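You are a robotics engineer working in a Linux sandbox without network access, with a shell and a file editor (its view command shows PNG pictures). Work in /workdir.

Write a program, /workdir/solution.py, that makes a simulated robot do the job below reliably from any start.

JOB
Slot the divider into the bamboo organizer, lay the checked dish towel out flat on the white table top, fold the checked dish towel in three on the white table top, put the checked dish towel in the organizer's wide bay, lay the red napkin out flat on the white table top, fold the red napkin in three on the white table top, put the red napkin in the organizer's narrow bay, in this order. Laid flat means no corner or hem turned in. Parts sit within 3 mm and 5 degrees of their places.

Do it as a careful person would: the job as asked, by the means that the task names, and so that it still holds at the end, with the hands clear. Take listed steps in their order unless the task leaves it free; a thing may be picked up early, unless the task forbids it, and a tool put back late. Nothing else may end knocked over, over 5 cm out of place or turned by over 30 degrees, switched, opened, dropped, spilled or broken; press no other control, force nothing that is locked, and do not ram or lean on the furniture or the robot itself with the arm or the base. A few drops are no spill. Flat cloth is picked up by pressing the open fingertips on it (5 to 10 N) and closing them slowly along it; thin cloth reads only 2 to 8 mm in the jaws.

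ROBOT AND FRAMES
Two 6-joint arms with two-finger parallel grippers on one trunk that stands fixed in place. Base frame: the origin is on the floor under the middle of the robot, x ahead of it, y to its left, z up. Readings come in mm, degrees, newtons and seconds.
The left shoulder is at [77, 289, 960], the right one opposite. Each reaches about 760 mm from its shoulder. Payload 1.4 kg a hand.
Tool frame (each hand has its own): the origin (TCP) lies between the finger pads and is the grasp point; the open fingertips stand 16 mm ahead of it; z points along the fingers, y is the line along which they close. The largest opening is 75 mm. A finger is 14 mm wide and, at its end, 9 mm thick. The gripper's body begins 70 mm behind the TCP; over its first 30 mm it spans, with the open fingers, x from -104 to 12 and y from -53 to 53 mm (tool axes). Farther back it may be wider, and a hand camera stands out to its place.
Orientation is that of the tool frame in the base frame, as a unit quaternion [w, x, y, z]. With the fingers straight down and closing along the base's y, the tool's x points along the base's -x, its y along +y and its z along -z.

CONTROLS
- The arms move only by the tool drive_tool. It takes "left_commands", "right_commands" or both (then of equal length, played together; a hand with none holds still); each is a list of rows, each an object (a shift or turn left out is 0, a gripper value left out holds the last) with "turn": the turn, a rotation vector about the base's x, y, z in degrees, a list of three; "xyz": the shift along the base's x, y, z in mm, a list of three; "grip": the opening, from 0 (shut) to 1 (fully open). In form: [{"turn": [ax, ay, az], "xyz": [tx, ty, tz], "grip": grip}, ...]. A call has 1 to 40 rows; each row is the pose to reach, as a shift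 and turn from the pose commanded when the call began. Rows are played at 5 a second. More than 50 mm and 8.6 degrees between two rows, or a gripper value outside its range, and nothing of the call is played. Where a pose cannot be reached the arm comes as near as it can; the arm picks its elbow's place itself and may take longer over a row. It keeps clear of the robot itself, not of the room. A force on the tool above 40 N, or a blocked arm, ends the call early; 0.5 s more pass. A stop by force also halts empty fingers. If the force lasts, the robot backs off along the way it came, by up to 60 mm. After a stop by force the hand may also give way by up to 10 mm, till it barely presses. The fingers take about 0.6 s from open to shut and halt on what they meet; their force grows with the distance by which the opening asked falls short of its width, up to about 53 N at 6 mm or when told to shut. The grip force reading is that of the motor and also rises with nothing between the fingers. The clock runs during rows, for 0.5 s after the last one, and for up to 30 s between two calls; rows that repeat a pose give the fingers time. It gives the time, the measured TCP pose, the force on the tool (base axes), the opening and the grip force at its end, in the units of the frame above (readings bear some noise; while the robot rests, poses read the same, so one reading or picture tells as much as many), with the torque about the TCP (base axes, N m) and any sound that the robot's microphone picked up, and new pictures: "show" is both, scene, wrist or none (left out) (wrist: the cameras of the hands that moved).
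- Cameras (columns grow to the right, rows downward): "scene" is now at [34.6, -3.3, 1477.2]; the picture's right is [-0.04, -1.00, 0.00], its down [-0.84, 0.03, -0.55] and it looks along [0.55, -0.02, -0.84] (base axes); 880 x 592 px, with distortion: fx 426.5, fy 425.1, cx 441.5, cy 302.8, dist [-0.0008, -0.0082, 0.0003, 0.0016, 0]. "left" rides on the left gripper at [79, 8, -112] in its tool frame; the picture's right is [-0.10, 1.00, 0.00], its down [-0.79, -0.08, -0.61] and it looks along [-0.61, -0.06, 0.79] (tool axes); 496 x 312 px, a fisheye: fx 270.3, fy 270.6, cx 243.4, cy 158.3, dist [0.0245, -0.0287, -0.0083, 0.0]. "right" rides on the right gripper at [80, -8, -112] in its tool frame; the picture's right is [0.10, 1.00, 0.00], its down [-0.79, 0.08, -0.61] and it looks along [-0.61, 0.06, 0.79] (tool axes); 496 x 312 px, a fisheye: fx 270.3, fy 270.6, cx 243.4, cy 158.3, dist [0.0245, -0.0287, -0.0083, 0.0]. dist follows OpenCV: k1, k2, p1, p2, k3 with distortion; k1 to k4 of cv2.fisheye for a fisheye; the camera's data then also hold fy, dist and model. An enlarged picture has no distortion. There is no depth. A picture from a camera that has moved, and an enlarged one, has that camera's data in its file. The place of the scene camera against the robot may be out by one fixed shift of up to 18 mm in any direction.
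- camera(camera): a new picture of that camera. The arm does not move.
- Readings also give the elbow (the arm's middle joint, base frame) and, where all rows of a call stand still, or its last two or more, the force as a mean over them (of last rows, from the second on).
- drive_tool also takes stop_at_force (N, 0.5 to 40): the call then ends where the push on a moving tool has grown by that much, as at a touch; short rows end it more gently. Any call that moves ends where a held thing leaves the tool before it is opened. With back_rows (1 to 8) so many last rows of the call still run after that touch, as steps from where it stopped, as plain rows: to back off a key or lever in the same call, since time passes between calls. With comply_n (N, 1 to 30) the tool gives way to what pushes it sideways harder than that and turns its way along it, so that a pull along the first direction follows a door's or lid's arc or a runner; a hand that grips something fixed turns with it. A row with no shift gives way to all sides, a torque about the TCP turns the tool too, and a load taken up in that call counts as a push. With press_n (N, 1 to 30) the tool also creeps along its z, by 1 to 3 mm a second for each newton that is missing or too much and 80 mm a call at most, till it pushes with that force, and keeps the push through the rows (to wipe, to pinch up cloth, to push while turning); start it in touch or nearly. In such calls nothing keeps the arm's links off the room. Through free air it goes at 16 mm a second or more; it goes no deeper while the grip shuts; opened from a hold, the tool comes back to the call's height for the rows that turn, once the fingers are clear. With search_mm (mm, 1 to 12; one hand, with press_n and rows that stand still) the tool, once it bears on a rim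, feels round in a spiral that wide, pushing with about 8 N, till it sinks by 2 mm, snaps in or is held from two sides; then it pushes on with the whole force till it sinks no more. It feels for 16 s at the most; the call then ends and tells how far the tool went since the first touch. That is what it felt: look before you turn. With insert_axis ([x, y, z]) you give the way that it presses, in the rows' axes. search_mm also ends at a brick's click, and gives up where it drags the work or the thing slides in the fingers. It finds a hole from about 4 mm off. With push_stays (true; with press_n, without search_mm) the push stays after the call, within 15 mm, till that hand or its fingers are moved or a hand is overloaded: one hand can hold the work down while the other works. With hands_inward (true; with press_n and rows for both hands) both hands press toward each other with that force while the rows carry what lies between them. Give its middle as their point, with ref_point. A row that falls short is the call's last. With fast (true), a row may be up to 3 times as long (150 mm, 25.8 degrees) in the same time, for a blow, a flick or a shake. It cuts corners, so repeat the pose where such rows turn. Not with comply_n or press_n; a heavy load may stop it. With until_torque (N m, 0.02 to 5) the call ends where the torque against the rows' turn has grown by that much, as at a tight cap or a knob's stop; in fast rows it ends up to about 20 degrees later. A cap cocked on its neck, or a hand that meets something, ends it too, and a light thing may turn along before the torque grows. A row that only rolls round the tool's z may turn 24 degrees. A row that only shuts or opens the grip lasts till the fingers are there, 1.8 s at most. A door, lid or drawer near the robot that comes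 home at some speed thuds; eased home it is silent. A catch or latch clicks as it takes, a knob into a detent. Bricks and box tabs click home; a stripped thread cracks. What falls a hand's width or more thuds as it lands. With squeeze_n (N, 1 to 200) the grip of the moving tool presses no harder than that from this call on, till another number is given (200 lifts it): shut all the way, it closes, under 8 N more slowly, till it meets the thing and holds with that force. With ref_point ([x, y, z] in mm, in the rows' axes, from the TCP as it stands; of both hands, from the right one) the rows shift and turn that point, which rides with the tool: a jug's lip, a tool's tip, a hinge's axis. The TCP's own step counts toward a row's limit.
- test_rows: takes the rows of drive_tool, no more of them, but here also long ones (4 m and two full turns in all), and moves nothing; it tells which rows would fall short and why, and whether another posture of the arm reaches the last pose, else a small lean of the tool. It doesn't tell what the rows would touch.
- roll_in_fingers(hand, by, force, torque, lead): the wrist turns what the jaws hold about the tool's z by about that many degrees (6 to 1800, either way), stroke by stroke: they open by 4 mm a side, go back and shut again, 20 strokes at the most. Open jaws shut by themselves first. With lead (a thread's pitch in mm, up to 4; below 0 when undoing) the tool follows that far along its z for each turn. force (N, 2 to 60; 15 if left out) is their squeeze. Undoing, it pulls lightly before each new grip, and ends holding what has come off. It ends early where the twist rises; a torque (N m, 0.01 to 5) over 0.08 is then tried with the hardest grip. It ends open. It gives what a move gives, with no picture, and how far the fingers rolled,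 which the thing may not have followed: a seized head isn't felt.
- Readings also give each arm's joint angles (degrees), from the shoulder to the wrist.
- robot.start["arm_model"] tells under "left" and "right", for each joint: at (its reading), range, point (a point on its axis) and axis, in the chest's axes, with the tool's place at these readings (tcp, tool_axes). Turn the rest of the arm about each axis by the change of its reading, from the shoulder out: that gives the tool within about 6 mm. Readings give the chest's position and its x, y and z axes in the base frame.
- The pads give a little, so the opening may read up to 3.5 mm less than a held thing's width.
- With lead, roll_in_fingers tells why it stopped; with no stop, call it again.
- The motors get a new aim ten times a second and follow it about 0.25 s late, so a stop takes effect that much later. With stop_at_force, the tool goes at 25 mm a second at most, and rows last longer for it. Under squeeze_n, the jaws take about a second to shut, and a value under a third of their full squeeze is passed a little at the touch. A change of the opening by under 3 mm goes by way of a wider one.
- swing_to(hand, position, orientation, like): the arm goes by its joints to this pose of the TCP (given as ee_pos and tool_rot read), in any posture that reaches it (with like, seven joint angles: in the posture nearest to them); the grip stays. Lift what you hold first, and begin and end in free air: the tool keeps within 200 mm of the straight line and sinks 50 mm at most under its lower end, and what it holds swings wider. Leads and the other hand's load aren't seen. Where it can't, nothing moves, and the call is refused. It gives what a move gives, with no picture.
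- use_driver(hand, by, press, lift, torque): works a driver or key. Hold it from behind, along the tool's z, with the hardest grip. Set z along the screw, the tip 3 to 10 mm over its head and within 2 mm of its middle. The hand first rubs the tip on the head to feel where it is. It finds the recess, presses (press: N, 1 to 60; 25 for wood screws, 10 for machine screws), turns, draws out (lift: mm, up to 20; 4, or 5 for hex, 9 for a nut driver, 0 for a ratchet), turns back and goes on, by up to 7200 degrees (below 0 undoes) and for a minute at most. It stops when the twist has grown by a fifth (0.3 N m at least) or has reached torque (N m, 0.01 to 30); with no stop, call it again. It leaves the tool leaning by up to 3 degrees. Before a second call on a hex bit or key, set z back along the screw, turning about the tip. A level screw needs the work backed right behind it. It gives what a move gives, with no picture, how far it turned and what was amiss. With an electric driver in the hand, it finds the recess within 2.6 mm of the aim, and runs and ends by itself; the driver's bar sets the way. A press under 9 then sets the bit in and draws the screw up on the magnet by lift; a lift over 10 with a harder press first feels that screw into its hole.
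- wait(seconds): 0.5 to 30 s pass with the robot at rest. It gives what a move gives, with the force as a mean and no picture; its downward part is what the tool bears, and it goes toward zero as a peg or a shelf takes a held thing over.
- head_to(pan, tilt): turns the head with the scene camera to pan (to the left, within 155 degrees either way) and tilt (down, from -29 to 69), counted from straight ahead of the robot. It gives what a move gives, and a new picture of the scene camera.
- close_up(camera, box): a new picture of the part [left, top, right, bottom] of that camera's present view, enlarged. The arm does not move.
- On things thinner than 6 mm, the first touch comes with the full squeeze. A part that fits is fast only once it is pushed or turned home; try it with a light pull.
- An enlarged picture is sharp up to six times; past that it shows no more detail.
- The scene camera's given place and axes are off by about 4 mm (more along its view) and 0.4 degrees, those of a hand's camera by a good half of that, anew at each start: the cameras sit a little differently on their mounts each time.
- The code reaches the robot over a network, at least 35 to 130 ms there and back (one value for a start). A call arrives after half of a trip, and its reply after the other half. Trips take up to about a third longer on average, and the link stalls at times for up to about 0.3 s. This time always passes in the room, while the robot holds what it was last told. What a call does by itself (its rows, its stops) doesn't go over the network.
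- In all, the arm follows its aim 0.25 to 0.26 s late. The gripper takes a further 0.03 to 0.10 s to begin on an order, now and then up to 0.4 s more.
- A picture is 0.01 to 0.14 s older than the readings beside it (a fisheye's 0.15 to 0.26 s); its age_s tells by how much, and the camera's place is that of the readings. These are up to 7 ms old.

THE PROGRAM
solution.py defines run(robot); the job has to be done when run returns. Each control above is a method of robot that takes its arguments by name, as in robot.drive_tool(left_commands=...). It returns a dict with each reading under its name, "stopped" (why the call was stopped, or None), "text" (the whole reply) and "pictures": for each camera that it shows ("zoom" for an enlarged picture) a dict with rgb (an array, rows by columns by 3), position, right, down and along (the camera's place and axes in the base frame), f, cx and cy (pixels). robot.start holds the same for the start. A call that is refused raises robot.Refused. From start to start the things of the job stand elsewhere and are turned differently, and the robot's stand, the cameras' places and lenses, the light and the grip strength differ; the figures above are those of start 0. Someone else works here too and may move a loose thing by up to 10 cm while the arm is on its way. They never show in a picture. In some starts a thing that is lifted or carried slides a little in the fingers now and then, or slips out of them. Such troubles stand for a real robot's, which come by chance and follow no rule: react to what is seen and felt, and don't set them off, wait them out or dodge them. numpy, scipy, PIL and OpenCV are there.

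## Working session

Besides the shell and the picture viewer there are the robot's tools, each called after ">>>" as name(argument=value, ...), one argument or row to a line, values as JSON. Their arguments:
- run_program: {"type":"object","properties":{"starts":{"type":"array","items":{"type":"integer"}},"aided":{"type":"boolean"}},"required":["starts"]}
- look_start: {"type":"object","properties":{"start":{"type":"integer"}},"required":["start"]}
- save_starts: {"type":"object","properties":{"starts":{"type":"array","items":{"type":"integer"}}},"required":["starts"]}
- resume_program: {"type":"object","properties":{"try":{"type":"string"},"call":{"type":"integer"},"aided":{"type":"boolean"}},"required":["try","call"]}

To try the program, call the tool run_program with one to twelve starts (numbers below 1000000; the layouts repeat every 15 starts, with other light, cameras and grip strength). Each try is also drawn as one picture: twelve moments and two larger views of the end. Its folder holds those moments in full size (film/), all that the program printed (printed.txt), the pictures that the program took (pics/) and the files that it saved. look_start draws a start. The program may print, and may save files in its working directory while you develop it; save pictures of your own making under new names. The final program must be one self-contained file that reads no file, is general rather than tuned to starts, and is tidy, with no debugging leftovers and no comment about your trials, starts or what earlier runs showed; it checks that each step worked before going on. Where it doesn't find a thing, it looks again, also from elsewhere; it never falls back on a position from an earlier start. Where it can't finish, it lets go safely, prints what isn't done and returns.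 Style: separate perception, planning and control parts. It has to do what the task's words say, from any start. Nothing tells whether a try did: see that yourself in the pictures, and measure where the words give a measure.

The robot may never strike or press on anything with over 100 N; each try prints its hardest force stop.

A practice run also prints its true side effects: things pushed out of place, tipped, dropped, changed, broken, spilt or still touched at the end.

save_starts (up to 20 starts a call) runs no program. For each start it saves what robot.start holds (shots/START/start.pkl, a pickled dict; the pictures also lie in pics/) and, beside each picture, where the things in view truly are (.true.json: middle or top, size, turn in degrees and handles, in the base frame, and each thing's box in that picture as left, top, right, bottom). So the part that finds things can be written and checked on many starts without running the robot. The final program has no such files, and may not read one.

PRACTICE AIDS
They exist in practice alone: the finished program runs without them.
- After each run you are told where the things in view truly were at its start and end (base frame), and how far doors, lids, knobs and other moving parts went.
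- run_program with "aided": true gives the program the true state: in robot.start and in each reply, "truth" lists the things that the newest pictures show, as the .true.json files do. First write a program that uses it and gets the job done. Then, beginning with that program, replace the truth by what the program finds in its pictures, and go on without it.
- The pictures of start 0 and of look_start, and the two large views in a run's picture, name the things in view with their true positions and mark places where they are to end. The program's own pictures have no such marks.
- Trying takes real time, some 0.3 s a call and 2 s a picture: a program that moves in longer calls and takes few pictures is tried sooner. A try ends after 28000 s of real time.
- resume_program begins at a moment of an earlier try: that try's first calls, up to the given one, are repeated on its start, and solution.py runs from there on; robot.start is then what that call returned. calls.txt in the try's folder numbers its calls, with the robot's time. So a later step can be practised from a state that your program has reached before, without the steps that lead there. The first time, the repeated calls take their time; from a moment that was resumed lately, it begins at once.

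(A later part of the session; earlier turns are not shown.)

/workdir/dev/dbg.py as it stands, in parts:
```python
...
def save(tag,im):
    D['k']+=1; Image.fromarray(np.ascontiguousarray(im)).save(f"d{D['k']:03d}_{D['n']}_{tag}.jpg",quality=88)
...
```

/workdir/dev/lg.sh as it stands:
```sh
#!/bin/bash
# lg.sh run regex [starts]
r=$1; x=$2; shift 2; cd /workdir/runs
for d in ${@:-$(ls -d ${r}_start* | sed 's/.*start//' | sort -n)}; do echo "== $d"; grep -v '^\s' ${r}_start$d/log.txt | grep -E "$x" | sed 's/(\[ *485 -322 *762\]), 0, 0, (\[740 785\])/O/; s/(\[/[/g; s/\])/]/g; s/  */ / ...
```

>>> run_program(
  starts=[3005,3006,3007,3008,3001,3002],
  aided=true,
)

```text
start 3005: the program ran to its end; ended at 145 s after 122 calls; force stops 0; side effects: none; picture: runs/052_start3005/film.png
truly, at the start (base frame, mm): bamboo divider middle [650.0, 34.0, 772.0], turned -70.0 degrees; checked dish towel middle [470.0, 49.0, 759.0]; white table top top [635.0, -22.0, 740.0], turned 90.0 degrees; organizer's wide bay top [485.0, -261.0, 744.0], turned 0.0 degrees; red napkin middle [466.0, 353.0, 762.0]; organizer's narrow bay top [485.0, -407.0, 744.0], turned 0.0 degrees; bamboo organizer middle [485.0, -322.0, 762.0], turned 0.0 degrees; slotted rest middle [650.0, 34.0, 751.0], turned -70.0 degrees
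truly, at the end (base frame, mm): bamboo divider middle [488.0, -321.0, 771.0], turned -149.0 degrees; checked dish towel middle [470.0, 49.0, 759.0]; white table top top [635.0, -22.0, 740.0], turned 90.0 degrees; organizer's wide bay top [480.0, -261.0, 744.0], turned 0.0 degrees; red napkin middle [466.0, 353.0, 762.0]; organizer's narrow bay top [479.0, -407.0, 744.0], turned 0.0 degrees; bamboo organizer middle [479.0, -323.0, 762.0], turned 0.0 degrees

start 3006: the program ran to its end; ended at 292 s after 206 calls; force stops 0; side effects: none; picture: runs/052_start3006/film.png
truly, at the start (base frame, mm): bamboo divider middle [610.0, 18.0, 772.0], turned -91.0 degrees; checked dish towel middle [470.0, 49.0, 759.0]; white table top top [635.0, -22.0, 740.0], turned 90.0 degrees; organizer's wide bay top [485.0, -261.0, 744.0], turned 0.0 degrees; red napkin middle [466.0, 353.0, 762.0]; organizer's narrow bay top [485.0, -407.0, 744.0], turned 0.0 degrees; bamboo organizer middle [485.0, -322.0, 762.0], turned 0.0 degrees; slotted rest middle [610.0, 18.0, 751.0], turned -91.0 degrees
truly, at the end (base frame, mm): bamboo divider middle [455.0, -336.0, 771.0], turned 178.0 degrees; checked dish towel middle [470.0, 49.0, 759.0]; white table top top [635.0, -22.0, 740.0], turned 90.0 degrees; organizer's wide bay top [459.0, -251.0, 744.0], turned -2.0 degrees; red napkin middle [466.0, 353.0, 762.0]; organizer's narrow bay top [454.0, -397.0, 744.0], turned -2.0 degrees; bamboo organizer middle [457.0, -312.0, 762.0], turned -2.0 degrees

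start 3007: the program ran to its end; ended at 292 s after 204 calls; force stops 0; side effects: none; picture: runs/052_start3007/film.png
truly, at the start (base frame, mm): bamboo divider middle [704.0, -12.0, 772.0], turned -117.0 degrees; checked dish towel middle [470.0, 49.0, 759.0]; white table top top [635.0, -22.0, 740.0], turned 90.0 degrees; organizer's wide bay top [485.0, -261.0, 744.0], turned 0.0 degrees; red napkin middle [466.0, 353.0, 762.0]; organizer's narrow bay top [485.0, -407.0, 744.0], turned 0.0 degrees; bamboo organizer middle [485.0, -322.0, 762.0], turned 0.0 degrees
truly, at the end (base frame, mm): bamboo divider middle [465.0, -354.0, 771.0], turned -179.0 degrees; checked dish towel middle [470.0, 49.0, 759.0]; white table top top [635.0, -22.0, 740.0], turned 90.0 degrees; organizer's wide bay top [464.0, -270.0, 744.0], turned 1.0 degrees; red napkin middle [466.0, 353.0, 762.0]; organizer's narrow bay top [467.0, -416.0, 744.0], turned 1.0 degrees; bamboo organizer middle [465.0, -331.0, 762.0], turned 1.0 degrees

start 3008: the program ran to its end; ended at 740 s after 468 calls; force stops 1, the hardest at 46 N; side effects: none; picture: runs/052_start3008/film.png
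truly, at the start (base frame, mm): bamboo divider middle [615.0, 18.0, 772.0], turned -88.0 degrees; checked dish towel middle [470.0, 49.0, 759.0]; white table top top [635.0, -22.0, 740.0], turned 90.0 degrees; red napkin middle [466.0, 353.0, 762.0]; organizer's narrow bay top [485.0, -407.0, 744.0], turned 0.0 degrees; bamboo organizer middle [485.0, -322.0, 762.0], turned 0.0 degrees; slotted rest middle [615.0, 18.0, 751.0], turned -88.0 degrees
truly, at the end (base frame, mm): bamboo divider middle [388.0, -364.0, 791.0], turned -175.0 degrees; checked dish towel middle [470.0, 49.0, 759.0]; white table top top [635.0, -22.0, 740.0], turned 90.0 degrees; organizer's wide bay top [381.0, -284.0, 744.0], turned 3.0 degrees; red napkin middle [466.0, 353.0, 762.0]; organizer's narrow bay top [389.0, -430.0, 744.0], turned 3.0 degrees; bamboo organizer middle [384.0, -345.0, 762.0], turned 3.0 degrees

start 3001: the program ran to its end; ended at 301 s after 200 calls; force stops 0; side effects: none; picture: runs/052_start3001/film.png
truly, at the start (base frame, mm): bamboo divider middle [677.0, 41.0, 772.0], turned -92.0 degrees; checked dish towel middle [470.0, 50.0, 759.0]; white table top top [635.0, -22.0, 740.0], turned 90.0 degrees; organizer's wide bay top [485.0, -260.0, 744.0], turned 0.0 degrees; red napkin middle [466.0, 354.0, 762.0]; organizer's narrow bay top [485.0, -406.0, 744.0], turned 0.0 degrees; bamboo organizer middle [485.0, -322.0, 762.0], turned 0.0 degrees; slotted rest middle [677.0, 41.0, 751.0], turned -92.0 degrees
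truly, at the end (base frame, mm): bamboo divider middle [477.0, -349.0, 771.0], turned 180.0 degrees; checked dish towel middle [470.0, 50.0, 759.0]; white table top top [635.0, -22.0, 740.0], turned 90.0 degrees; organizer's wide bay top [477.0, -264.0, 744.0], turned 0.0 degrees; red napkin middle [466.0, 354.0, 762.0]; organizer's narrow bay top [477.0, -410.0, 744.0], turned 0.0 degrees; bamboo organizer middle [477.0, -326.0, 762.0], turned 0.0 degrees

start 3002: the program ran to its end; ended at 326 s after 229 calls; force stops 0; side effects: none; picture: runs/052_start3002/film.png
truly, at the start (base frame, mm): bamboo divider middle [674.0, 7.0, 772.0], turned -107.0 degrees; checked dish towel middle [470.0, 49.0, 759.0]; white table top top [635.0, -22.0, 740.0], turned 90.0 degrees; organizer's wide bay top [485.0, -261.0, 744.0], turned 0.0 degrees; red napkin middle [466.0, 353.0, 762.0]; organizer's narrow bay top [485.0, -407.0, 744.0], turned 0.0 degrees; bamboo organizer middle [485.0, -322.0, 762.0], turned 0.0 degrees; slotted rest middle [674.0, 7.0, 751.0], turned -107.0 degrees
truly, at the end (base frame, mm): bamboo divider middle [449.0, -339.0, 771.0], turned 178.0 degrees; checked dish towel middle [470.0, 49.0, 759.0]; white table top top [635.0, -22.0, 740.0], turned 90.0 degrees; organizer's wide bay top [453.0, -255.0, 744.0], turned -2.0 degrees; red napkin middle [466.0, 353.0, 762.0]; organizer's narrow bay top [448.0, -401.0, 744.0], turned -2.0 degrees; bamboo organizer middle [451.0, -317.0, 762.0], turned -2.0 degrees
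```

```bash
cd /workdir && W=190 dev/lg.sh 052 'ROUND|SETBACK|hover|down|led|pressed|seated|!' 3005 3006 3007
```

```text
== 3005
[49 t=59] ROUND 0
[72 t=94] hover [ 0.8 0.6 -3. ]
[73 t=96] hover [ 1.5 -0.1 -2.6]
[74 t=96] hover ([ 488, -344, 826], 179, 5, [788, 864]) ([ 485, -322, 762], 0, 0, [740, 785]) [-0.7 0.5 0.5] 7.3
[75 t=99] down [ 3.4 0.8 -2.1]
[76 t=101] led [ 4.4 -0. -2. ]
[77 t=104] led [-2.2 1.3 -3.5]
[80 t=109] pressed 6 [ 5.9 0.3 16.2]
[85 t=116] SETBACK the divider is not in the hand
[85 t=116] ROUND 1
[86 t=117] ! stopped in row 1 (right hand): the held thing left the tool; the commanded pose is now the measured one
[89 t=120] SETBACK the divider is not in view
[92 t=122] SETBACK the divider is not in view
[95 t=125] SETBACK the divider is not in view
[98 t=127] SETBACK the divider is not in view
[98 t=127] ROUND 2
[101 t=129] SETBACK the divider is not in view
[104 t=131] SETBACK the divider is not in view
[107 t=134] SETBACK the divider is not in view
[110 t=136] SETBACK the divider is not in view
[110 t=136] ROUND 3
[113 t=138] SETBACK the divider is not in view
[116 t=140] SETBACK the divider is not in view
[119 t=143] SETBACK the divider is not in view
[122 t=145] SETBACK the divider is not in view
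== 3006
[51 t=63] ROUND 0
[74 t=97] hover [ 0.1 -0.3 -0.6]
[75 t=99] hover [-0.3 -0.7 -1.2]
[76 t=99] hover ([ 485, -342, 828], 180, 5, [790, 867]) ([ 485, -322, 762], 0, 0, [740, 785]) [-0.3 0. 0.2] 7.1
[77 t=102] down [ 1.6 -1.6 -0.2]
[78 t=105] led [ 1.3 -0.5 -0.7]
[79 t=107] led [ 0.1 -0.3 1.4]
[80 t=110] led [-1.4 0.4 -0.5]
[83 t=115] pressed 6 [-7.1 -1. -3.5]
[90 t=121] seated [-4.6 -0.9 -0. ] 407.15 256.21
[90 t=121] ROUND 1
[113 t=152] hover [-0.6 -0.4 -1.4]
[114 t=154] hover [ 0.5 -0.8 -1.7]
[115 t=154] hover ([ 480, -340, 827], 179, 5, [790, 865]) ([ 479, -319, 762], -1, 0, [740, 785]) [-1.7 0.6 0.2] 7.4
[116 t=157] down [ 0.1 -0.7 -0.2]
[117 t=159] led [ 1.4 -0.4 -1.6]
[118 t=162] led [0.7 0.2 1.7]
[119 t=164] led [-1.4 0.2 0.2]
[122 t=170] pressed 6 [-6.9 0.2 -2.9]
[129 t=175] seated [-4.9 -0.3 -0. ] 401.1 264.91
[129 t=175] ROUND 2
[152 t=211] hover [-0.4 -2.3 -1.1]
[153 t=213] hover [ 0.8 0.9 -0.1]
[154 t=213] hover ([ 474, -337, 829], 179, 5, [791, 867]) ([ 472, -316, 762], -1, 0, [740, 785]) [-0.2 -0.3 0.2] 7.8
[155 t=216] down [ 2.8 -0.6 -0.4]
[156 t=218] led [ 1.7 0.5 -0.6]
[157 t=220] led [-1.5 0.1 -0.8]
[160 t=226] pressed 6 [-8.7 -0.7 -4.5]
[167 t=232] seated [-7.2 0.2 -0. ] 441.8 237.16
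[167 t=232] ROUND 3
[190 t=268] hover [-0.2 -0.9 -0.2]
[191 t=270] hover [ 0.3 -0.2 -1.7]
[192 t=270] hover ([ 463, -334, 828], 178, 5, [789, 866]) ([ 464, -314, 762], -2, 0, [740, 785]) [-0.2 0.2 0. ] 7.0
[193 t=273] down [ 0.1 -1.9 -1.2]
[194 t=275] led [2.4 0.1 0.1]
[195 t=277] led [0.3 0.2 1.3]
[196 t=280] led [-1.8 -0. -1. ]
[199 t=285] pressed 6 [-7.2 0.1 -3.2]
[206 t=291] seated [-7. -0.8 -0. ] 416.19 222.43
== 3007
[49 t=58] ROUND 0
[72 t=91] hover [-0.5 -0.2 -0.2]
[73 t=93] hover [ 0. -0.1 -0.5]
[74 t=93] hover ([ 486, -345, 828], -179, 4, [792, 865]) ([ 485, -322, 762], 0, 0, [740, 785]) [0.7 0.8 1. ] 7.1
[75 t=96] down [-0.5 0.2 -0.2]
[76 t=98] led [1.3 1.2 0.7]
[77 t=100] led [ 0.8 -0. 1.3]
[78 t=102] led [-0.6 -0.5 1.5]
[81 t=108] pressed 6 [-6.1 -1.6 -2.5]
[88 t=114] seated [-2.8 -0.6 -0. ] 432.47 258.98
[88 t=114] ROUND 1
[111 t=144] hover [-0.2 -0.9 -0.9]
[112 t=146] hover [ 0. -0. 0.3]
[113 t=146] hover ([ 486, -349, 825], -178, 2, [794, 856]) ([ 480, -325, 762], 0, 0, [740, 785]) [-0.2 -1.1 0.4] 7.1
[114 t=149] down [-0.5 0.3 -1. ]
[115 t=151] led [ 2.5 -0.7 0.9]
[116 t=154] led [ 0.3 -0.2 1.6]
[117 t=156] led [-1.9 0.2 -0.2]
[120 t=161] pressed 6 [ 1.1 -0.4 18.6]
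[137 t=184] hover [-0.6 0.4 -0. ]
[138 t=185] hover [ 0.7 -0.3 -0.4]
[139 t=185] hover ([ 479, -350, 829], -179, 4, [792, 865]) ([ 477, -326, 762], 0, 0, [740, 785]) [ 0. -0.5 0.4] 7.1
[140 t=189] down [-0.8 1.6 0.1]
[141 t=192] led [ 1.3 -0.3 -1.1]
[142 t=194] led [ 0.2 -1.1 1.7]
[143 t=198] led [-1.9 -0.9 1. ]
[146 t=204] pressed 6 [-5.4 -1.1 -2.1]
[153 t=211] seated [-7.1 -0.2 -0. ] 519.81 309.61
[153 t=211] ROUND 2
[164 t=232] ! stopped in row 11 (right hand): the held thing left the tool; the commanded pose is now the measured one
[164 t=232] SETBACK the held thing slipped out
[164 t=232] ROUND 3
[188 t=268] hover [-0.1 -1.4 0.9]
[189 t=270] hover [-0.3 -0. -0.7]
[190 t=270] hover ([ 472, -353, 828], -178, 4, [792, 864]) ([ 471, -329, 762], 1, 0, [740, 785]) [ 1.2 -0.6 -0.3] 7.8
[191 t=273] down [0.1 1.3 0.3]
[192 t=275] led [ 1.4 0.7 -0.6]
[193 t=277] led [-0. -0.4 1.6]
[194 t=280] led [-0.6 -0.6 1. ]
[197 t=285] pressed 6 [-6.4 -0.6 -2.5]
[204 t=292] seated [-2. 0.4 -0.1] 424.75 256.59
```

```bash
cd /workdir && W=170 dev/lg.sh 052 'ROUND|SETBACK|\] hover \(|pressed|seated|!|press ' 3008 3001 3002; W=190 dev/lg.sh 052 '.' 3005 | sed -n '8,50p'
```

```text
== 3008
[49 t=61] ROUND 0
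[74 t=104] hover ([ 485, -346, 829], -179, 4, [793, 864]) ([ 485, -322, 762], 0, 0, [740, 785]) [-1.3 0.1 0.8] 7.5
[81 t=119] pressed 6 [-7. 0.6 10.5]
[82 t=119] press ([ 478, -344, 791], -179, 8, [745, 838]) ([ 477, -324, 762], 0, 0, [740, 785]) [-3.6 0.8 7.2] 8.0
[97 t=141] hover ([ 477, -347, 829], -179, 4, [792, 865]) ([ 477, -324, 762], 0, 0, [740, 785]) [-0.3 -0.7 0.7] 8.0
[104 t=160] pressed 6 [-5. 1.4 10.2]
[105 t=160] press ([ 472, -345, 791], -178, 8, [744, 838]) ([ 471, -325, 762], 1, 0, [740, 785]) [-2.3 0.3 8.1] 8.0
[121 t=183] hover ([ 470, -348, 829], -178, 4, [792, 865]) ([ 470, -325, 762], 1, 0, [740, 785]) [ 0.1 -0.3 0. ] 8.0
[128 t=203] pressed 6 [-4.6 -1.2 9.6]
[129 t=203] press ([ 465, -348, 791], -178, 8, [744, 838]) ([ 464, -327, 762], 1, 0, [740, 785]) [-3.2 0.9 6.1] 7.7
[145 t=226] hover ([ 464, -350, 827], -178, 4, [791, 864]) ([ 463, -328, 762], 1, 0, [740, 785]) [-1.7 -0.4 1. ] 7.7
[152 t=249] pressed 6 [-5.2 1.6 10.2]
[153 t=249] press ([ 457, -348, 791], -177, 8, [745, 838]) ([ 456, -329, 762], 1, 0, [740, 785]) [-3.8 0.3 6. ] 7.9
[169 t=273] hover ([ 456, -351, 829], -178, 4, [792, 866]) ([ 456, -329, 762], 1, 0, [740, 785]) [ 0.5 -0.5 0.6] 7.9
[177 t=297] pressed 6 [-8.6 0. -2.4]
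[178 t=297] press ([ 446, -352, 771], -178, 0, [745, 797]) ([ 444, -329, 762], 2, 0, [740, 785]) [-2.6 -0.3 6.5] 7.9
[184 t=304] seated [-2.8 -1.1 -0. ] 442.44 251.01
[184 t=304] ROUND 1
[209 t=342] hover ([ 446, -351, 829], -177, 4, [792, 865]) ([ 444, -329, 762], 2, 0, [740, 785]) [1. 0.2 0.5] 7.7
[216 t=358] pressed 6 [-7.2 0. 9.5]
[217 t=358] press ([ 438, -351, 791], -176, 8, [744, 838]) ([ 437, -331, 762], 2, 0, [740, 785]) [-1.6 0.4 7.9] 7.8
[233 t=381] hover ([ 436, -354, 829], -176, 4, [792, 866]) ([ 437, -331, 762], 2, 0, [740, 785]) [-0.3 0. 1.5] 7.8
[240 t=400] pressed 6 [-6.4 0.4 9.7]
[241 t=400] press ([ 429, -354, 791], -176, 8, [744, 838]) ([ 428, -335, 762], 3, 0, [740, 785]) [-1.8 0.4 5.3] 7.8
[263 t=430] hover ([ 426, -358, 829], -175, 4, [792, 866]) ([ 428, -335, 762], 3, 0, [740, 785]) [-0.5 0.1 0.8] 7.8
[268 t=443] pressed 6 [ 2.1 0.7 15.5]
[269 t=443] press ([ 424, -358, 791], -176, 8, [745, 837]) ([ 428, -335, 762], 3, 0, [740, 785]) [-3.2 0.6 6.8] 7.8
[286 t=468] hover ([ 426, -358, 829], -175, 5, [791, 866]) ([ 428, -335, 762], 3, 0, [740, 785]) [-0.7 0. 0.1] 7.8
[292 t=487] pressed 6 [-3.8 1.7 10.2]
[293 t=487] press ([ 422, -357, 791], -175, 8, [745, 838]) ([ 419, -339, 762], 3, 0, [740, 785]) [-2.4 -0.5 6.4] 7.4
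[315 t=517] hover ([ 418, -363, 828], -174, 4, [791, 866]) ([ 419, -339, 762], 3, 0, [740, 785]) [-0.8 0.7 -0.1] 7.9
[320 t=535] ! stopped in row 25 (right hand): the force on the tool passed its limit at 46 N (the readings are from after the stop); the commanded pose is now the measure
[320 t=535] SETBACK stopped in row 25 (right hand): the force on the tool passed its limit at 46 N (the readings are from after the stop); the commanded pose is now the m
[334 t=556] seated [ 3. 0.6 -0. ] 39.14 51.24
[334 t=556] SETBACK the divider is not seen in the slot
[338 t=558] SETBACK the organizer is not in view
[342 t=560] seated [0. 0. 0.] 0.0 9.63
[342 t=560] SETBACK the divider is not seen in the slot
[346 t=562] seated [ 4.2 -0. 0. ] 33.53 35.27
[346 t=562] SETBACK the divider is not seen in the slot
[346 t=562] ROUND 2
[373 t=604] hover ([ 420, -361, 829], -176, 4, [793, 866]) ([ 419, -339, 762], 3, 0, [740, 785]) [-0.5 1.2 -0.2] 8.0
[380 t=619] pressed 6 [-8.9 -0.9 -3. ]
[381 t=619] press ([ 410, -364, 771], -176, 0, [745, 797]) ([ 410, -341, 762], 3, 0, [740, 785]) [-1.7 -0.5 5.1] 8.0
[387 t=626] seated [-1.1 -1. -0. ] 646.94 319.69
[387 t=626] ROUND 3
[412 t=665] hover ([ 411, -363, 829], -176, 4, [792, 866]) ([ 410, -341, 762], 3, 0, [740, 785]) [-0.3 0. -0.9] 7.8
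[419 t=681] pressed 6 [-5.9 0.1 6.7]
[420 t=681] press ([ 405, -363, 791], -176, 8, [744, 837]) ([ 403, -342, 762], 3, 0, [740, 785]) [-2.4 0.1 7.8] 7.3
[421 t=682] pressed 10 [-5.7 -0. 6.8]
[422 t=682] press ([ 405, -363, 791], -176, 8, [744, 838]) ([ 403, -342, 762], 3, 0, [740, 785]) [-3.2 0. 8.2] 7.3
[442 t=709] hover ([ 393, -364, 844], -175, 11, [791, 898]) ([ 403, -342, 762], 3, 0, [740, 785]) [-0.1 0.3 -0.4] 7.3
[449 t=727] pressed 6 [-4.9 1.1 0.5]
[450 t=727] press ([ 388, -363, 791], -175, 8, [744, 838]) ([ 384, -345, 762], 3, 0, [740, 785]) [-1.1 -0.9 6.5] 7.3
[456 t=732] seated [ 9.9 -4.7 0.1] 313.52 691.17
[456 t=732] SETBACK the divider is not seen in the slot
[460 t=735] SETBACK the organizer is not in view
[464 t=737] seated [0. 0. 0.] 0.0 43.6
[464 t=737] SETBACK the divider is not seen in the slot
[468 t=739] seated [ 9.9 -5.2 0.1] 367.22 601.31
[468 t=739] SETBACK the divider is not seen in the slot
== 3001
[49 t=61] ROUND 0
[74 t=105] hover ([ 490, -346, 827], 180, 3, [792, 862]) ([ 485, -322, 762], 0, 0, [740, 785]) [-0.4 0.4 0.6] 7.4
[80 t=118] pressed 6 [-3.8 1.3 -1.1]
[81 t=118] press ([ 485, -345, 771], -180, 0, [745, 797]) ([ 485, -322, 762], 0, 0, [740, 785]) [-1.5 0.8 10. ] 7.4
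[87 t=126] seated [-6. -1.2 -0. ] 494.34 295.52
[87 t=126] ROUND 1
[112 t=165] hover ([ 485, -347, 827], -180, 4, [791, 863]) ([ 485, -323, 762], 0, 0, [740, 785]) [ 0.7 -0.2 -0.1] 8.0
[119 t=181] pressed 6 [-8.8 0.8 -2.1]
[120 t=181] press ([ 476, -347, 771], 180, 1, [745, 797]) ([ 477, -324, 762], 0, 0, [740, 785]) [-1.9 0. 10.8] 8.1
[126 t=187] seated [-5.4 -0.7 -0. ] 470.2 263.42
[126 t=187] ROUND 2
[151 t=226] hover ([ 481, -348, 828], 180, 4, [793, 863]) ([ 477, -325, 762], 0, 0, [740, 785]) [-0.4 -0.2 0.1] 7.5
[156 t=237] pressed 6 [-4. 0.7 -1.3]
[157 t=237] press ([ 477, -347, 771], 180, 1, [745, 797]) ([ 477, -325, 762], 0, 0, [740, 785]) [-0.7 0.3 7. ] 7.5
[163 t=244] seated [-5.5 -0.4 -0. ] 532.32 243.28
[163 t=244] ROUND 3
[188 t=283] hover ([ 482, -349, 828], -180, 4, [792, 864]) ([ 477, -326, 762], 0, 0, [740, 785]) [0.5 0. 1.1] 7.6
[193 t=294] pressed 6 [-4.1 0.4 -1.7]
[194 t=294] press ([ 476, -349, 771], 180, 1, [745, 797]) ([ 477, -326, 762], 0, 0, [740, 785]) [-1.9 0.1 7.3] 7.6
[200 t=300] seated [-5.3 -0.6 -0. ] 563.52 320.47
== 3002
[50 t=58] ROUND 0
[75 t=98] hover ([ 485, -343, 827], 180, 2, [795, 859]) ([ 485, -322, 762], 0, 0, [740, 785]) [-0.6 -0.6 0.4] 7.9
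[82 t=113] pressed 6 [-10. 1.4 -1.5]
[83 t=113] press ([ 475, -344, 771], 179, 0, [745, 797]) ([ 475, -321, 762], -1, 0, [740, 785]) [-1.7 0. 9.3] 7.9
[89 t=118] seated [-4.6 -0.1 -0. ] 496.53 254.6
[89 t=118] ROUND 1
[113 t=153] hover ([ 479, -343, 823], 179, 3, [789, 856]) ([ 475, -321, 762], -1, 0, [740, 785]) [-1.4 0.5 0. ] 6.8
[120 t=168] pressed 6 [-3.6 0.7 4.3]
[121 t=168] press ([ 474, -343, 771], 179, 0, [745, 797]) ([ 473, -320, 762], -1, 0, [740, 785]) [-1.7 0.2 7.9] 6.9
[122 t=169] pressed 10 [-3.6 0.5 4.1]
[123 t=169] press ([ 474, -343, 771], 179, 0, [745, 797]) ([ 473, -320, 762], -1, 0, [740, 785]) [-2.3 0.3 9.6] 6.9
[138 t=189] hover ([ 474, -342, 829], 179, 4, [791, 866]) ([ 473, -320, 762], -1, 0, [740, 785]) [ 0.1 -0.2 0.5] 6.9
[145 t=207] pressed 6 [-5.7 0.1 -2.9]
[146 t=207] press ([ 466, -343, 771], 179, 0, [745, 797]) ([ 466, -320, 762], -1, 0, [740, 785]) [ 0. -1.1 8.5] 6.7
[152 t=213] seated [-5.5 -0.8 -0. ] 516.33 260.06
[152 t=213] ROUND 2
[176 t=248] hover ([ 466, -341, 828], 178, 5, [789, 866]) ([ 465, -320, 762], -1, 0, [740, 785]) [0. 0.5 0.3] 7.6
[183 t=263] pressed 6 [-7.8 -0. -2.1]
[184 t=263] press ([ 457, -341, 771], 178, 0, [745, 797]) ([ 459, -318, 762], -2, 0, [740, 785]) [-1.2 -0.3 6.9] 7.6
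[190 t=268] seated [-6.6 -0.3 -0. ] 585.33 311.92
[190 t=268] ROUND 3
[215 t=306] hover ([ 459, -340, 829], 178, 4, [791, 866]) ([ 459, -318, 762], -2, 0, [740, 785]) [-0.3 0.5 0.5] 7.7
[222 t=320] pressed 6 [-7.9 0.2 -2.9]
[223 t=320] press ([ 449, -339, 771], 178, 0, [745, 797]) ([ 451, -317, 762], -2, 0, [740, 785]) [-3.3 0.6 10.9] 7.7
[229 t=326] seated [-3. -0.2 -0. ] 545.69 284.01
[44 t=55] cal left [-0.3 0.3 -0. -2.9 1.8 0.9 -8.3 -7.7 7.5 0.3 -0.1 -0.2]
[49 t=59] organizer [ 485. -322.] -0.38 1030.77
[49 t=59] recentre [ 4.9 -16.4 3.4] [-6. 8.2 -0.1]
[49 t=59] ROUND 0
[54 t=66] divider fit [ 0.3 -0.1 0. ] 281.04 meas [652.3 32.3 772. ] -70.27 0.03 true [650.0, 34.0, 772.0] -70.0 [746.0, 798.0]
[59 t=75] closed 7.3 [ 0.9 -1.6 -1.3]
[63 t=82] organizer [ 484.9 -322.1] -0.37 730.77
[71 t=92] divider fit [-5.1 0.9 -0. ] 356.77 meas [ 480.8 -341.7 822.2] -1.26 0.36 true [482.0, -342.0, 823.0] 179.0 [795.0, 851.0]
[72 t=94] hover [ 0.8 0.6 -3. ]
[73 t=96] hover [ 1.5 -0.1 -2.6]
[74 t=96] hover ([ 488, -344, 826], 179, 5, [788, 864]) ([ 485, -322, 762], 0, 0, [740, 785]) [-0.7 0.5 0.5] 7.3
[75 t=99] down [ 3.4 0.8 -2.1]
[76 t=101] led [ 4.4 -0. -2. ]
[77 t=104] led [-2.2 1.3 -3.5]
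[78 t=104] lead ([ 479, -342, 808], 179, 4, [770, 845]) ([ 476, -322, 762], 0, 0, [740, 785]) [ 4.4 -0.4 -1.6] 7.3
[80 t=109] pressed 6 [ 5.9 0.3 16.2]
[81 t=109] press ([ 492, -344, 791], 179, 8, [745, 838]) ([ 482, -323, 762], 0, 0, [740, 785]) [ 1.1 -0.3 5.3] 7.3
[85 t=116] organizer [ 479. -322.2] -0.81 815.35
[85 t=116] SETBACK the divider is not in the hand
[85 t=116] ROUND 1
[86 t=117] ! stopped in row 1 (right hand): the held thing left the tool; the commanded pose is now the measured one
[89 t=120] organizer [ 479.1 -322.3] -0.79 956.23
[89 t=120] divider fit [-1.5 0.7 -0.2] 60.64 meas [ 477.2 -354.5 790.8] -0.4 7.47 true [488.0, -321.0, 771.0] -149.0 [745.0, 797.0]
[89 t=120] divider fit [-1.8 0.2 -0. ] 84.32 meas [ 476.8 -355.1 771. ] -0.99 0.01 true [488.0, -321.0, 771.0] -149.0 [745.0, 797.0]
[89 t=120] divider fit [-3.8 -0.2 0.5] 139.48 meas [ 474.8 -355.5 791.5] -0.25 -7.48 true [488.0, -321.0, 771.0] -149.0 [745.0, 797.0]
[89 t=120] divider fit [-4.3 -0.3 -0.6] 38.24 meas [ 474.5 -345.6 790.4] -0.75 7.48 true [488.0, -321.0, 771.0] -149.0 [745.0, 797.0]
[89 t=120] divider fit [ 0.9 0.8 -0. ] 106.48 meas [ 479.6 -344.5 771. ] 0.14 -0.01 true [488.0, -321.0, 771.0] -149.0 [745.0, 797.0]
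[89 t=120] divider fit [ 7.1 -0. -0.9] 100.62 meas [ 485.9 -345.3 790.1] -0.39 -7.47 true [488.0, -321.0, 771.0] -149.0 [745.0, 797.0]
[89 t=120] divider fit [-6.3 -0.3 -0.8] 56.1 meas [ 472.7 -335.6 790.2] -1.03 7.48 true [488.0, -321.0, 771.0] -149.0 [745.0, 797.0]
[89 t=120] divider fit [-5.8 0.6 -0. ] 81.56 meas [ 473.2 -334.7 771. ] -1.86 0.02 true [488.0, -321.0, 771.0] -149.0 [745.0, 797.0]
[89 t=120] divider fit [-7.1 -0.4 0.9] 122.23 meas [ 471.8 -335.7 791.9] -0.96 -7.46 true [488.0, -321.0, 771.0] -149.0 [745.0, 797.0]
[89 t=120] divider fit [-4.2 -4.7 0. ] 144.0 meas [ 474.9 -327. 771. ] 38.2 0.05 true [488.0, -321.0, 771.0] -149.0 [745.0, 797.0]
[89 t=120] in organizer [-4.2 18.2 0. ] 38.2 144.0
[89 t=120] SETBACK the divider is not in view
[92 t=122] organizer [ 478.1 -326.4] -0.67 770.74
[92 t=122] divider fit [-1.9 -0.6 -0.2] 125.51 meas [ 475.8 -360.1 790.8] -0.8 7.49 true [488.0, -321.0, 771.0] -149.0 [745.0, 797.0]
[92 t=122] divider fit [-4.8 0.7 0. ] 132.29 meas [ 472.9 -358.8 771. ] -0.44 0.01 true [488.0, -321.0, 771.0] -149.0 [745.0, 797.0]
[92 t=122] divider fit [-6. 0.7 0.8] 152.41 meas [ 471.7 -358.8 791.8] -0.0 -7.46 true [488.0, -321.0, 771.0] -149.0 [745.0, 797.0]
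[92 t=122] divider fit [-2.1 1.4 -0.3] 109.37 meas [ 475.7 -348.1 790.7] -0.83 7.49 true [488.0, -321.0, 771.0] -149.0 [745.0, 797.0]
[92 t=122] divider fit [ 3.1 1.3 -0. ] 122.68 meas [ 480.9 -348.1 771. ] -0.25 0.01 true [488.0, -321.0, 771.0] -149.0 [745.0, 797.0]
[92 t=122] divider fit [ 5.6 1.3 -0.8] 107.14 meas [ 483.4 -348.1 790.2] -0.36 -7.48 true [488.0, -321.0, 771.0] -149.0 [745.0, 797.0]
[92 t=122] divider fit [-5.6 -0.6 -0.7] 88.92 meas [ 472.3 -340.1 790.3] -0.43 7.47 true [488.0, -321.0, 771.0] -149.0 [745.0, 797.0]
[92 t=122] divider fit [-8.7 0.3 -0. ] 104.1 meas [ 469.2 -339.1 771. ] -0.88 -0.0 true [488.0, -321.0, 771.0] -149.0 [745.0, 797.0]
```

```bash
cd /workdir && ls runs/052_start3005 | head -50; cat dev/sh.py
```

```text
calls.txt
d001_54_div.jpg
d002_71_div.jpg
d003_89_div.jpg
d004_89_div.jpg
d005_89_div.jpg
d006_89_div.jpg
d007_89_div.jpg
d008_89_div.jpg
d009_89_div.jpg
d010_89_div.jpg
d011_89_div.jpg
d012_89_div.jpg
d013_92_div.jpg
d014_92_div.jpg
d015_92_div.jpg
d016_92_div.jpg
d017_92_div.jpg
d018_92_div.jpg
d019_92_div.jpg
d020_92_div.jpg
d021_92_div.jpg
d022_92_div.jpg
d023_95_div.jpg
d024_95_div.jpg
d025_95_div.jpg
d026_95_div.jpg
d027_95_div.jpg
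d028_95_div.jpg
d029_95_div.jpg
d030_95_div.jpg
d031_95_div.jpg
d032_95_div.jpg
d033_98_div.jpg
d034_98_div.jpg
d035_98_div.jpg
d036_98_div.jpg
d037_98_div.jpg
d038_98_div.jpg
d039_98_div.jpg
d040_98_div.jpg
d041_98_div.jpg
d042_98_div.jpg
d043_101_div.jpg
d044_101_div.jpg
d045_101_div.jpg
d046_101_div.jpg
d047_101_div.jpg
d048_101_div.jpg
d049_101_div.jpg
import sys,glob,os,re
from PIL import Image, ImageDraw
# sh.py run regex cols cellw cellh [starts]  -> one row group per start
run,rx,cols,w,h=sys.argv[1],sys.argv[2],*map(int,sys.argv[3:6]); starts=sys.argv[6:]
dirs=[f'/workdir/runs/{run}_start{s}' for s in starts] or sorted(glob.glob(f'/workdir/runs/{run}_start*'),key=lambda d:int(d.split('start')[1]))
cells=[]
for d in dirs:
    fs=[f for f in sorted(glob.glob(d+'/d*.jpg')) if re.search(rx,os.path.basename(f))]
    a,b=(os.environ.get('R','0:999').split(':')); fs=fs[int(a):int(b) if b else None]
    cells+=fs+([None]*(-len(fs)%cols) if not os.environ.get('PACK') else [])
S=Image.new('RGB',(cols*w,h*((len(cells)+cols-1)//cols))); D=ImageDraw.Draw(S)
for k,f in enumerate(cells):
    if not f: continue
    im=Image.open(f); s=min(w/im.width,h/im.height); S.paste(im.resize((int(im.width*s),int(im.height*s)),Image.LANCZOS),(k%cols*w,k//cols*h))
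    t=f.split('start')[1].split('/')[0]+' '+os.path.basename(f)[5:-4]; D.rectangle([k%cols*w,k//cols*h,k%cols*w+6*len(t),k//cols*h+11],fill=0); D.text((k%cols*w+1,k//cols*h),t,fill=(0,255,0))
S.save('/workdir/dev/s.png'); print(S.size)
```

```bash
cd /workdir && W=170 dev/lg.sh 052 'divider fit|hover|down|led|lead|pressed|press ' 3008 | head -64; grep -n "def fit_divider" -A22 src/b_see.py; grep -n "def fit_boxes" -A45 src/b_see.py
```

```text
== 3008
[54 t=68] divider fit [0. 0.1 0. ] 549.06 meas [617. 18.4 772. ] -88.56 0.0 true [615.0, 18.0, 772.0] -88.0 [746.0, 798.0]
[71 t=100] divider fit [-6.9 1.8 -0. ] 323.42 meas [ 476.4 -344.1 825.5] -0.58 -0.04 true [476.0, -347.0, 826.0] -179.0 [800.0, 852.0]
[72 t=102] hover [-0.9 -0.4 -0.4]
[73 t=104] hover [ 0.3 -0.9 0.2]
[74 t=104] hover ([ 485, -346, 829], -179, 4, [793, 864]) ([ 485, -322, 762], 0, 0, [740, 785]) [-1.3 0.1 0.8] 7.5
[75 t=107] down [-0.4 1.8 -0.3]
[76 t=109] led [2.9 0.2 1.4]
[77 t=111] led [-0.4 -0.2 0.8]
[78 t=114] led [-3.3 -0.9 -0.2]
[79 t=114] lead ([ 477, -345, 811], -179, 3, [776, 845]) ([ 479, -323, 762], 0, 0, [740, 785]) [ 3.7 -0.2 -0.9] 7.5
[81 t=119] pressed 6 [-7. 0.6 10.5]
[82 t=119] press ([ 478, -344, 791], -179, 8, [745, 838]) ([ 477, -324, 762], 0, 0, [740, 785]) [-3.6 0.8 7.2] 8.0
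[94 t=137] divider fit [-3.1 -1. 0. ] 373.78 meas [ 472.6 -347.2 824.5] 1.76 0.08 true [473.0, -347.0, 825.0] -178.0 [798.0, 852.0]
[95 t=139] hover [-0. -0.5 0.7]
[96 t=141] hover [-0.4 0.5 0.1]
[97 t=141] hover ([ 477, -347, 829], -179, 4, [792, 865]) ([ 477, -324, 762], 0, 0, [740, 785]) [-0.3 -0.7 0.7] 8.0
[98 t=145] down [ 0.5 0.5 -0.6]
[99 t=147] led [1.4 0.3 0.8]
[100 t=150] led [-0. -1.2 0.6]
[101 t=153] led [-2.1 -0.5 0.7]
[102 t=153] lead ([ 471, -348, 812], -179, 3, [777, 847]) ([ 473, -325, 762], 1, 0, [740, 785]) [1.6 0.1 0.1] 8.0
[104 t=160] pressed 6 [-5. 1.4 10.2]
[105 t=160] press ([ 472, -345, 791], -178, 8, [744, 838]) ([ 471, -325, 762], 1, 0, [740, 785]) [-2.3 0.3 8.1] 8.0
[118 t=179] divider fit [-1.5 -1.1 0. ] 332.81 meas [ 467.3 -347.8 823.9] 1.98 -0.27 true [467.0, -347.0, 825.0] -178.0 [798.0, 851.0]
[119 t=182] hover [ 0.3 -0.9 0.4]
[120 t=183] hover [-0.4 -0.5 0. ]
[121 t=183] hover ([ 470, -348, 829], -178, 4, [792, 865]) ([ 470, -325, 762], 1, 0, [740, 785]) [ 0.1 -0.3 0. ] 8.0
[122 t=187] down [-0.8 0.7 -0.9]
[123 t=190] led [2. 1. 1.2]
[124 t=193] led [ 0.3 -0.8 1.5]
[125 t=196] led [-2.6 -0.6 0.6]
[126 t=196] lead ([ 463, -349, 812], -178, 4, [777, 847]) ([ 464, -327, 762], 1, 0, [740, 785]) [ 2.1 0. -1.5] 8.0
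[128 t=203] pressed 6 [-4.6 -1.2 9.6]
[129 t=203] press ([ 465, -348, 791], -178, 8, [744, 838]) ([ 464, -327, 762], 1, 0, [740, 785]) [-3.2 0.9 6.1] 7.7
[142 t=222] divider fit [-3.2 -0.7 0. ] 320.95 meas [ 460.4 -350.5 825.1] 2.31 -0.16 true [460.0, -350.0, 826.0] -177.0 [800.0, 852.0]
[143 t=224] hover [-1. -0.1 -0.5]
[144 t=226] hover [ 0.2 0.2 -0.9]
[145 t=226] hover ([ 464, -350, 827], -178, 4, [791, 864]) ([ 463, -328, 762], 1, 0, [740, 785]) [-1.7 -0.4 1. ] 7.7
[146 t=231] down [-1.4 -0.1 1.1]
[147 t=234] led [ 2. -0.6 -0. ]
[148 t=238] led [-0.5 -0.4 1.6]
[149 t=242] led [-4. -0.4 0.1]
[150 t=242] lead ([ 455, -351, 811], -178, 3, [777, 846]) ([ 457, -330, 762], 1, 0, [740, 785]) [ 3.4 -0.7 -0.8] 7.7
[152 t=249] pressed 6 [-5.2 1.6 10.2]
[153 t=249] press ([ 457, -348, 791], -177, 8, [745, 838]) ([ 456, -329, 762], 1, 0, [740, 785]) [-3.8 0.3 6. ] 7.9
[166 t=269] divider fit [-2. 2.9 -0.1] 287.22 meas [ 454. -348.7 825.6] 1.65 0.23 true [454.0, -351.0, 827.0] -177.0 [800.0, 853.0]
[167 t=271] hover [-0.7 -1. -0.9]
[168 t=273] hover [-0.1 0.5 0.3]
[169 t=273] hover ([ 456, -351, 829], -178, 4, [792, 866]) ([ 456, -329, 762], 1, 0, [740, 785]) [ 0.5 -0.5 0.6] 7.9
[170 t=277] down [-0.2 2. 0.4]
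[171 t=281] led [ 1.9 -1.8 -0.4]
[172 t=284] led [-0.9 -0.5 2.7]
[173 t=288] led [-5.2 0.2 -0.5]
[174 t=288] lead ([ 445, -353, 810], -178, 2, [779, 841]) ([ 446, -332, 762], 2, 0, [740, 785]) [ 2.4 -1.3 -1.2] 7.9
[177 t=297] pressed 6 [-8.6 0. -2.4]
[178 t=297] press ([ 446, -352, 771], -178, 0, [745, 797]) ([ 444, -329, 762], 2, 0, [740, 785]) [-2.6 -0.3 6.5] 7.9
[184 t=304] divider fit [-2.8 -1.2 -0. ] 442.44 meas [ 442.1 -352.9 771. ] 1.58 0.01 true [446.0, -352.0, 771.0] -178.0 [745.0, 797.0]
[184 t=304] divider fit [0.6 0.5 0.1] 251.01 meas [ 445.5 -351.2 791.1] 1.62 7.48 true [446.0, -352.0, 771.0] -178.0 [745.0, 797.0]
[184 t=304] divider fit [-3.4 1. 0.4] 232.02 meas [ 441.5 -350.8 791.4] 1.99 -7.49 true [446.0, -352.0, 771.0] -178.0 [745.0, 797.0]
[186 t=304] divider fit [ 5.7 -0.1 0.7] 184.32 meas [ 450.8 -361.8 791.7] 2.56 7.45 true [446.0, -352.0, 771.0] -178.0 [745.0, 797.0]
[186 t=304] divider fit [ 4. 1.1 -0. ] 259.34 meas [ 449.1 -360.6 771. ] 2.36 -0.02 true [446.0, -352.0, 771.0] -178.0 [745.0, 797.0]
[186 t=304] divider fit [10.1 1.5 -1.4] 198.82 meas [ 455.2 -360.2 789.6] 1.47 -7.46 true [446.0, -352.0, 771.0] -178.0 [745.0, 797.0]
[186 t=304] divider fit [0.5 1. 0. ] 294.7 meas [ 445.3 -350.7 791. ] 1.52 7.49 true [446.0, -352.0, 771.0] -178.0 [745.0, 797.0]
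274:def fit_divider(picture, guess, gate):
275-    """The upright divider near a guess, also against wood; gives its box and the length of outline that agrees."""
276-    def boxes_for(values):
277-        return [guess.moved(values[:3], *values[3:])]
278-
279-    values, agreeing = fit_boxes(picture, boxes_for, np.zeros(5), [8, 1.0, 0.2, 0.1, 0.4], gate, against_wood=True)
280-    return boxes_for(values)[0], agreeing
281-
282-
283-def camera_slip(picture, pose):
284-    """How far (tool axes) a hand's camera sits from its given place, judged by where it sees the shut fingertips."""
285-    steps = np.arange(-12.0, 12.01, 0.25)
286-
287-    def brightening(start, way):
288-        points = pose.tip + (np.array(start, float) + steps[:, None] * way) @ pose.rot.T
289-        return np.gradient(ndimage.gaussian_filter1d(picture.sample(picture.light, picture.project(points)), 2))
290-
291-    slopes = [brightening([7, 0, back], [0, 1, 0]) for back in (-6, -9, -12)]
292-    aside = np.median([steps[np.argmin(slope)] + steps[np.argmax(slope)] for slope in slopes]) / 2
293-    slip = -np.array([0, aside, steps[np.argmax(brightening([7, aside, 0], UP))]])
294-    sight = unit((pose.tip - picture.origin) @ pose.rot)
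295-    return slip - (slip @ sight) * sight
296-
228:def fit_boxes(picture, boxes_for, guess, spread, gate, against_wood=False):
229-    """Fit boxes to the wood's outline; gives the values and the length of outline (mm) that agrees.
230-
231-    Only edges within `gate` mm of the first guess's silhouette count.
232-    """
233-    rays = wood_edge_rays(picture)
234-    if against_wood:
235-        rays = np.vstack([rays, shade_edge_rays(picture, boxes_for(guess)[0])])
236-    distance = norm(boxes_for(guess)[0].centre - picture.origin)
237-
238-    def misses(values):
239-        return distance * np.min([box.outside(picture.origin, rays) for box in boxes_for(values)], axis=0)
240-
241-    rays = rays[np.abs(misses(guess)) < gate]
242-    if len(rays) < 20:
243-        return np.asarray(guess, float), 0.0
244-    values = robust_fit(misses, guess, np.asarray(spread, float), (gate / 3, 2.0, 0.7))
245-    return values, np.sum(np.abs(misses(values)) < 1.5) * 3 * distance / picture.focal
246-
247-
248-def front_edge(view):
249-    """The x of the table's front edge, which the camera sees with the board's face below it."""
250-    profile = np.median(view.light[:, np.abs(view.points[0, :, 1]) < 300], axis=1)
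251-    last_dark = np.nonzero(profile[:int(200 / view.step)] < -0.45)[0]
252-    if not len(last_dark):
253-        raise Setback("the table's front edge is not in view")
254-    return view.points[last_dark[-1], 0, 0] + TABLE_FACE
255-
256-
257-def slot_side(picture, organizer):
258-    """1 or -1: to which side of the organizer's middle the slot's ribs stand on its far wall."""
259-    def ribbing(side):
260-        across, height = np.meshgrid(side * SLOT_OFFSET + np.arange(-16.0, 16.0), np.arange(-8.0, 16.0, 2))
261-        wall = np.full(across.shape, ORGANIZER_SIZE[0] / 2 - ORGANIZER_WALL - 5)
262-        light = picture.sample(picture.light, picture.project(organizer.point(np.dstack([wall, across, height]))))
263-        return np.nanmean(np.abs(np.diff(np.nanmean(light, axis=0))))
264-    return max((1, -1), key=ribbing)
265-
266-
267-def divider_in_rest(values, level):
268-    """The divider and its rest for their place, their yaw and how far the rest is off the divider's middle."""
269-    x, y, yaw, slid = values
270-    return [Box.standing([x, y], level + REST_FLOOR, yaw, DIVIDER_SIZE),
271-            Box.standing([x, y] + heading(yaw) * slid, level, yaw, REST_SIZE)]
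272-
273-
```

```bash
cd /workdir && ls runs/052_start3008/d*div.jpg | head -8; grep -n "def wood_edge_rays" -A50 src/b_see.py | head -90; python3 - <<'E'
from PIL import Image
import glob
fs=[f for f in sorted(glob.glob('/workdir/runs/052_start3008/d*div.jpg'))][1:3]
ims=[Image.open(f) for f in fs]; print([i.size for i in ims])
S=Image.new('RGB',(sum(i.width for i in ims),max(i.height for i in ims))); x=0
for i in ims: S.paste(i,(x,0)); x+=i.width
S.save('/workdir/dev/s.png')
E
```

```text
runs/052_start3008/d001_54_div.jpg
runs/052_start3008/d002_71_div.jpg
runs/052_start3008/d003_94_div.jpg
runs/052_start3008/d004_118_div.jpg
runs/052_start3008/d005_142_div.jpg
runs/052_start3008/d006_166_div.jpg
runs/052_start3008/d007_184_div.jpg
runs/052_start3008/d008_184_div.jpg
198:def wood_edge_rays(picture):
199-    """Rays through the edges where wood stands against the white table."""
200-    wood = picture.wood()
201-    found = cv2.findContours(wood.astype(np.uint8), cv2.RETR_LIST, cv2.CHAIN_APPROX_NONE)[0]
202-    cells = np.vstack([np.zeros((1, 2), int)] + [contour[::3, 0] for contour in found if len(contour) > 30])
203-    slope = np.gradient(cv2.GaussianBlur(wood.astype(np.float32), (0, 0), 2.5))
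204-    outward = -unit(np.c_[slope[1][cells[:, 1], cells[:, 0]], slope[0][cells[:, 1], cells[:, 0]]])
205-    steps = np.linspace(-4, 4, 17)
206-    across = cells[:, None] + outward[:, None] * steps[:, None]
207-    blue, warm, light = (picture.sample(layer, across) for layer in (picture.rgb[..., 2], picture.warm, picture.light))
208-    clear = np.isfinite(blue).all(1) & (np.abs(warm[:, -1]) < 0.3) & (light[:, -1] > -1.0) & (blue[:, -1] > 1.5 * blue[:, 0])
209-    clear[0] = False
210-    rise = np.clip(np.diff(blue[clear]), 0, None) ** 3
211-    offset = rise @ (steps[1:] + steps[:-1]) / 2 / rise.sum(1)
212-    return picture.rays(cells[clear] + outward[clear] * offset[:, None]) if clear.any() else np.zeros((0, 3))
213-
214-
215-def shade_edge_rays(picture, box):
216-    """Rays through the edges within wood that run like the box's silhouette, with the lighter side inward."""
217-    down, right = (ndimage.gaussian_filter(picture.light, 1.2, order=order) for order in ((1, 0), (0, 1)))
218-    edges = cv2.Canny(*((1000 * slope).astype(np.int16) for slope in (right, down)), 7, 12, L2gradient=True)
219-    rows, columns = np.nonzero((edges > 0) & ndimage.binary_erosion(picture.wood(), iterations=3))
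220-    cells, lighter = np.c_[columns, rows][::3], unit(np.c_[right[rows, columns], down[rows, columns]])[::3]
221-    if not len(cells):
222-        return np.zeros((0, 3))
223-    rays = picture.rays(cells)
224-    inward = box.outside(picture.origin, rays) - box.outside(picture.origin, picture.rays(cells + lighter))
225-    return rays[inward * picture.focal > 0.75]
226-
227-
228-def fit_boxes(picture, boxes_for, guess, spread, gate, against_wood=False):
229-    """Fit boxes to the wood's outline; gives the values and the length of outline (mm) that agrees.
230-
231-    Only edges within `gate` mm of the first guess's silhouette count.
232-    """
233-    rays = wood_edge_rays(picture)
234-    if against_wood:
235-        rays = np.vstack([rays, shade_edge_rays(picture, boxes_for(guess)[0])])
236-    distance = norm(boxes_for(guess)[0].centre - picture.origin)
237-
238-    def misses(values):
239-        return distance * np.min([box.outside(picture.origin, rays) for box in boxes_for(values)], axis=0)
240-
241-    rays = rays[np.abs(misses(guess)) < gate]
242-    if len(rays) < 20:
243-        return np.asarray(guess, float), 0.0
244-    values = robust_fit(misses, guess, np.asarray(spread, float), (gate / 3, 2.0, 0.7))
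245-    return values, np.sum(np.abs(misses(values)) < 1.5) * 3 * distance / picture.focal
246-
247-
248-def front_edge(view):
[(880, 587), (880, 587)]
```

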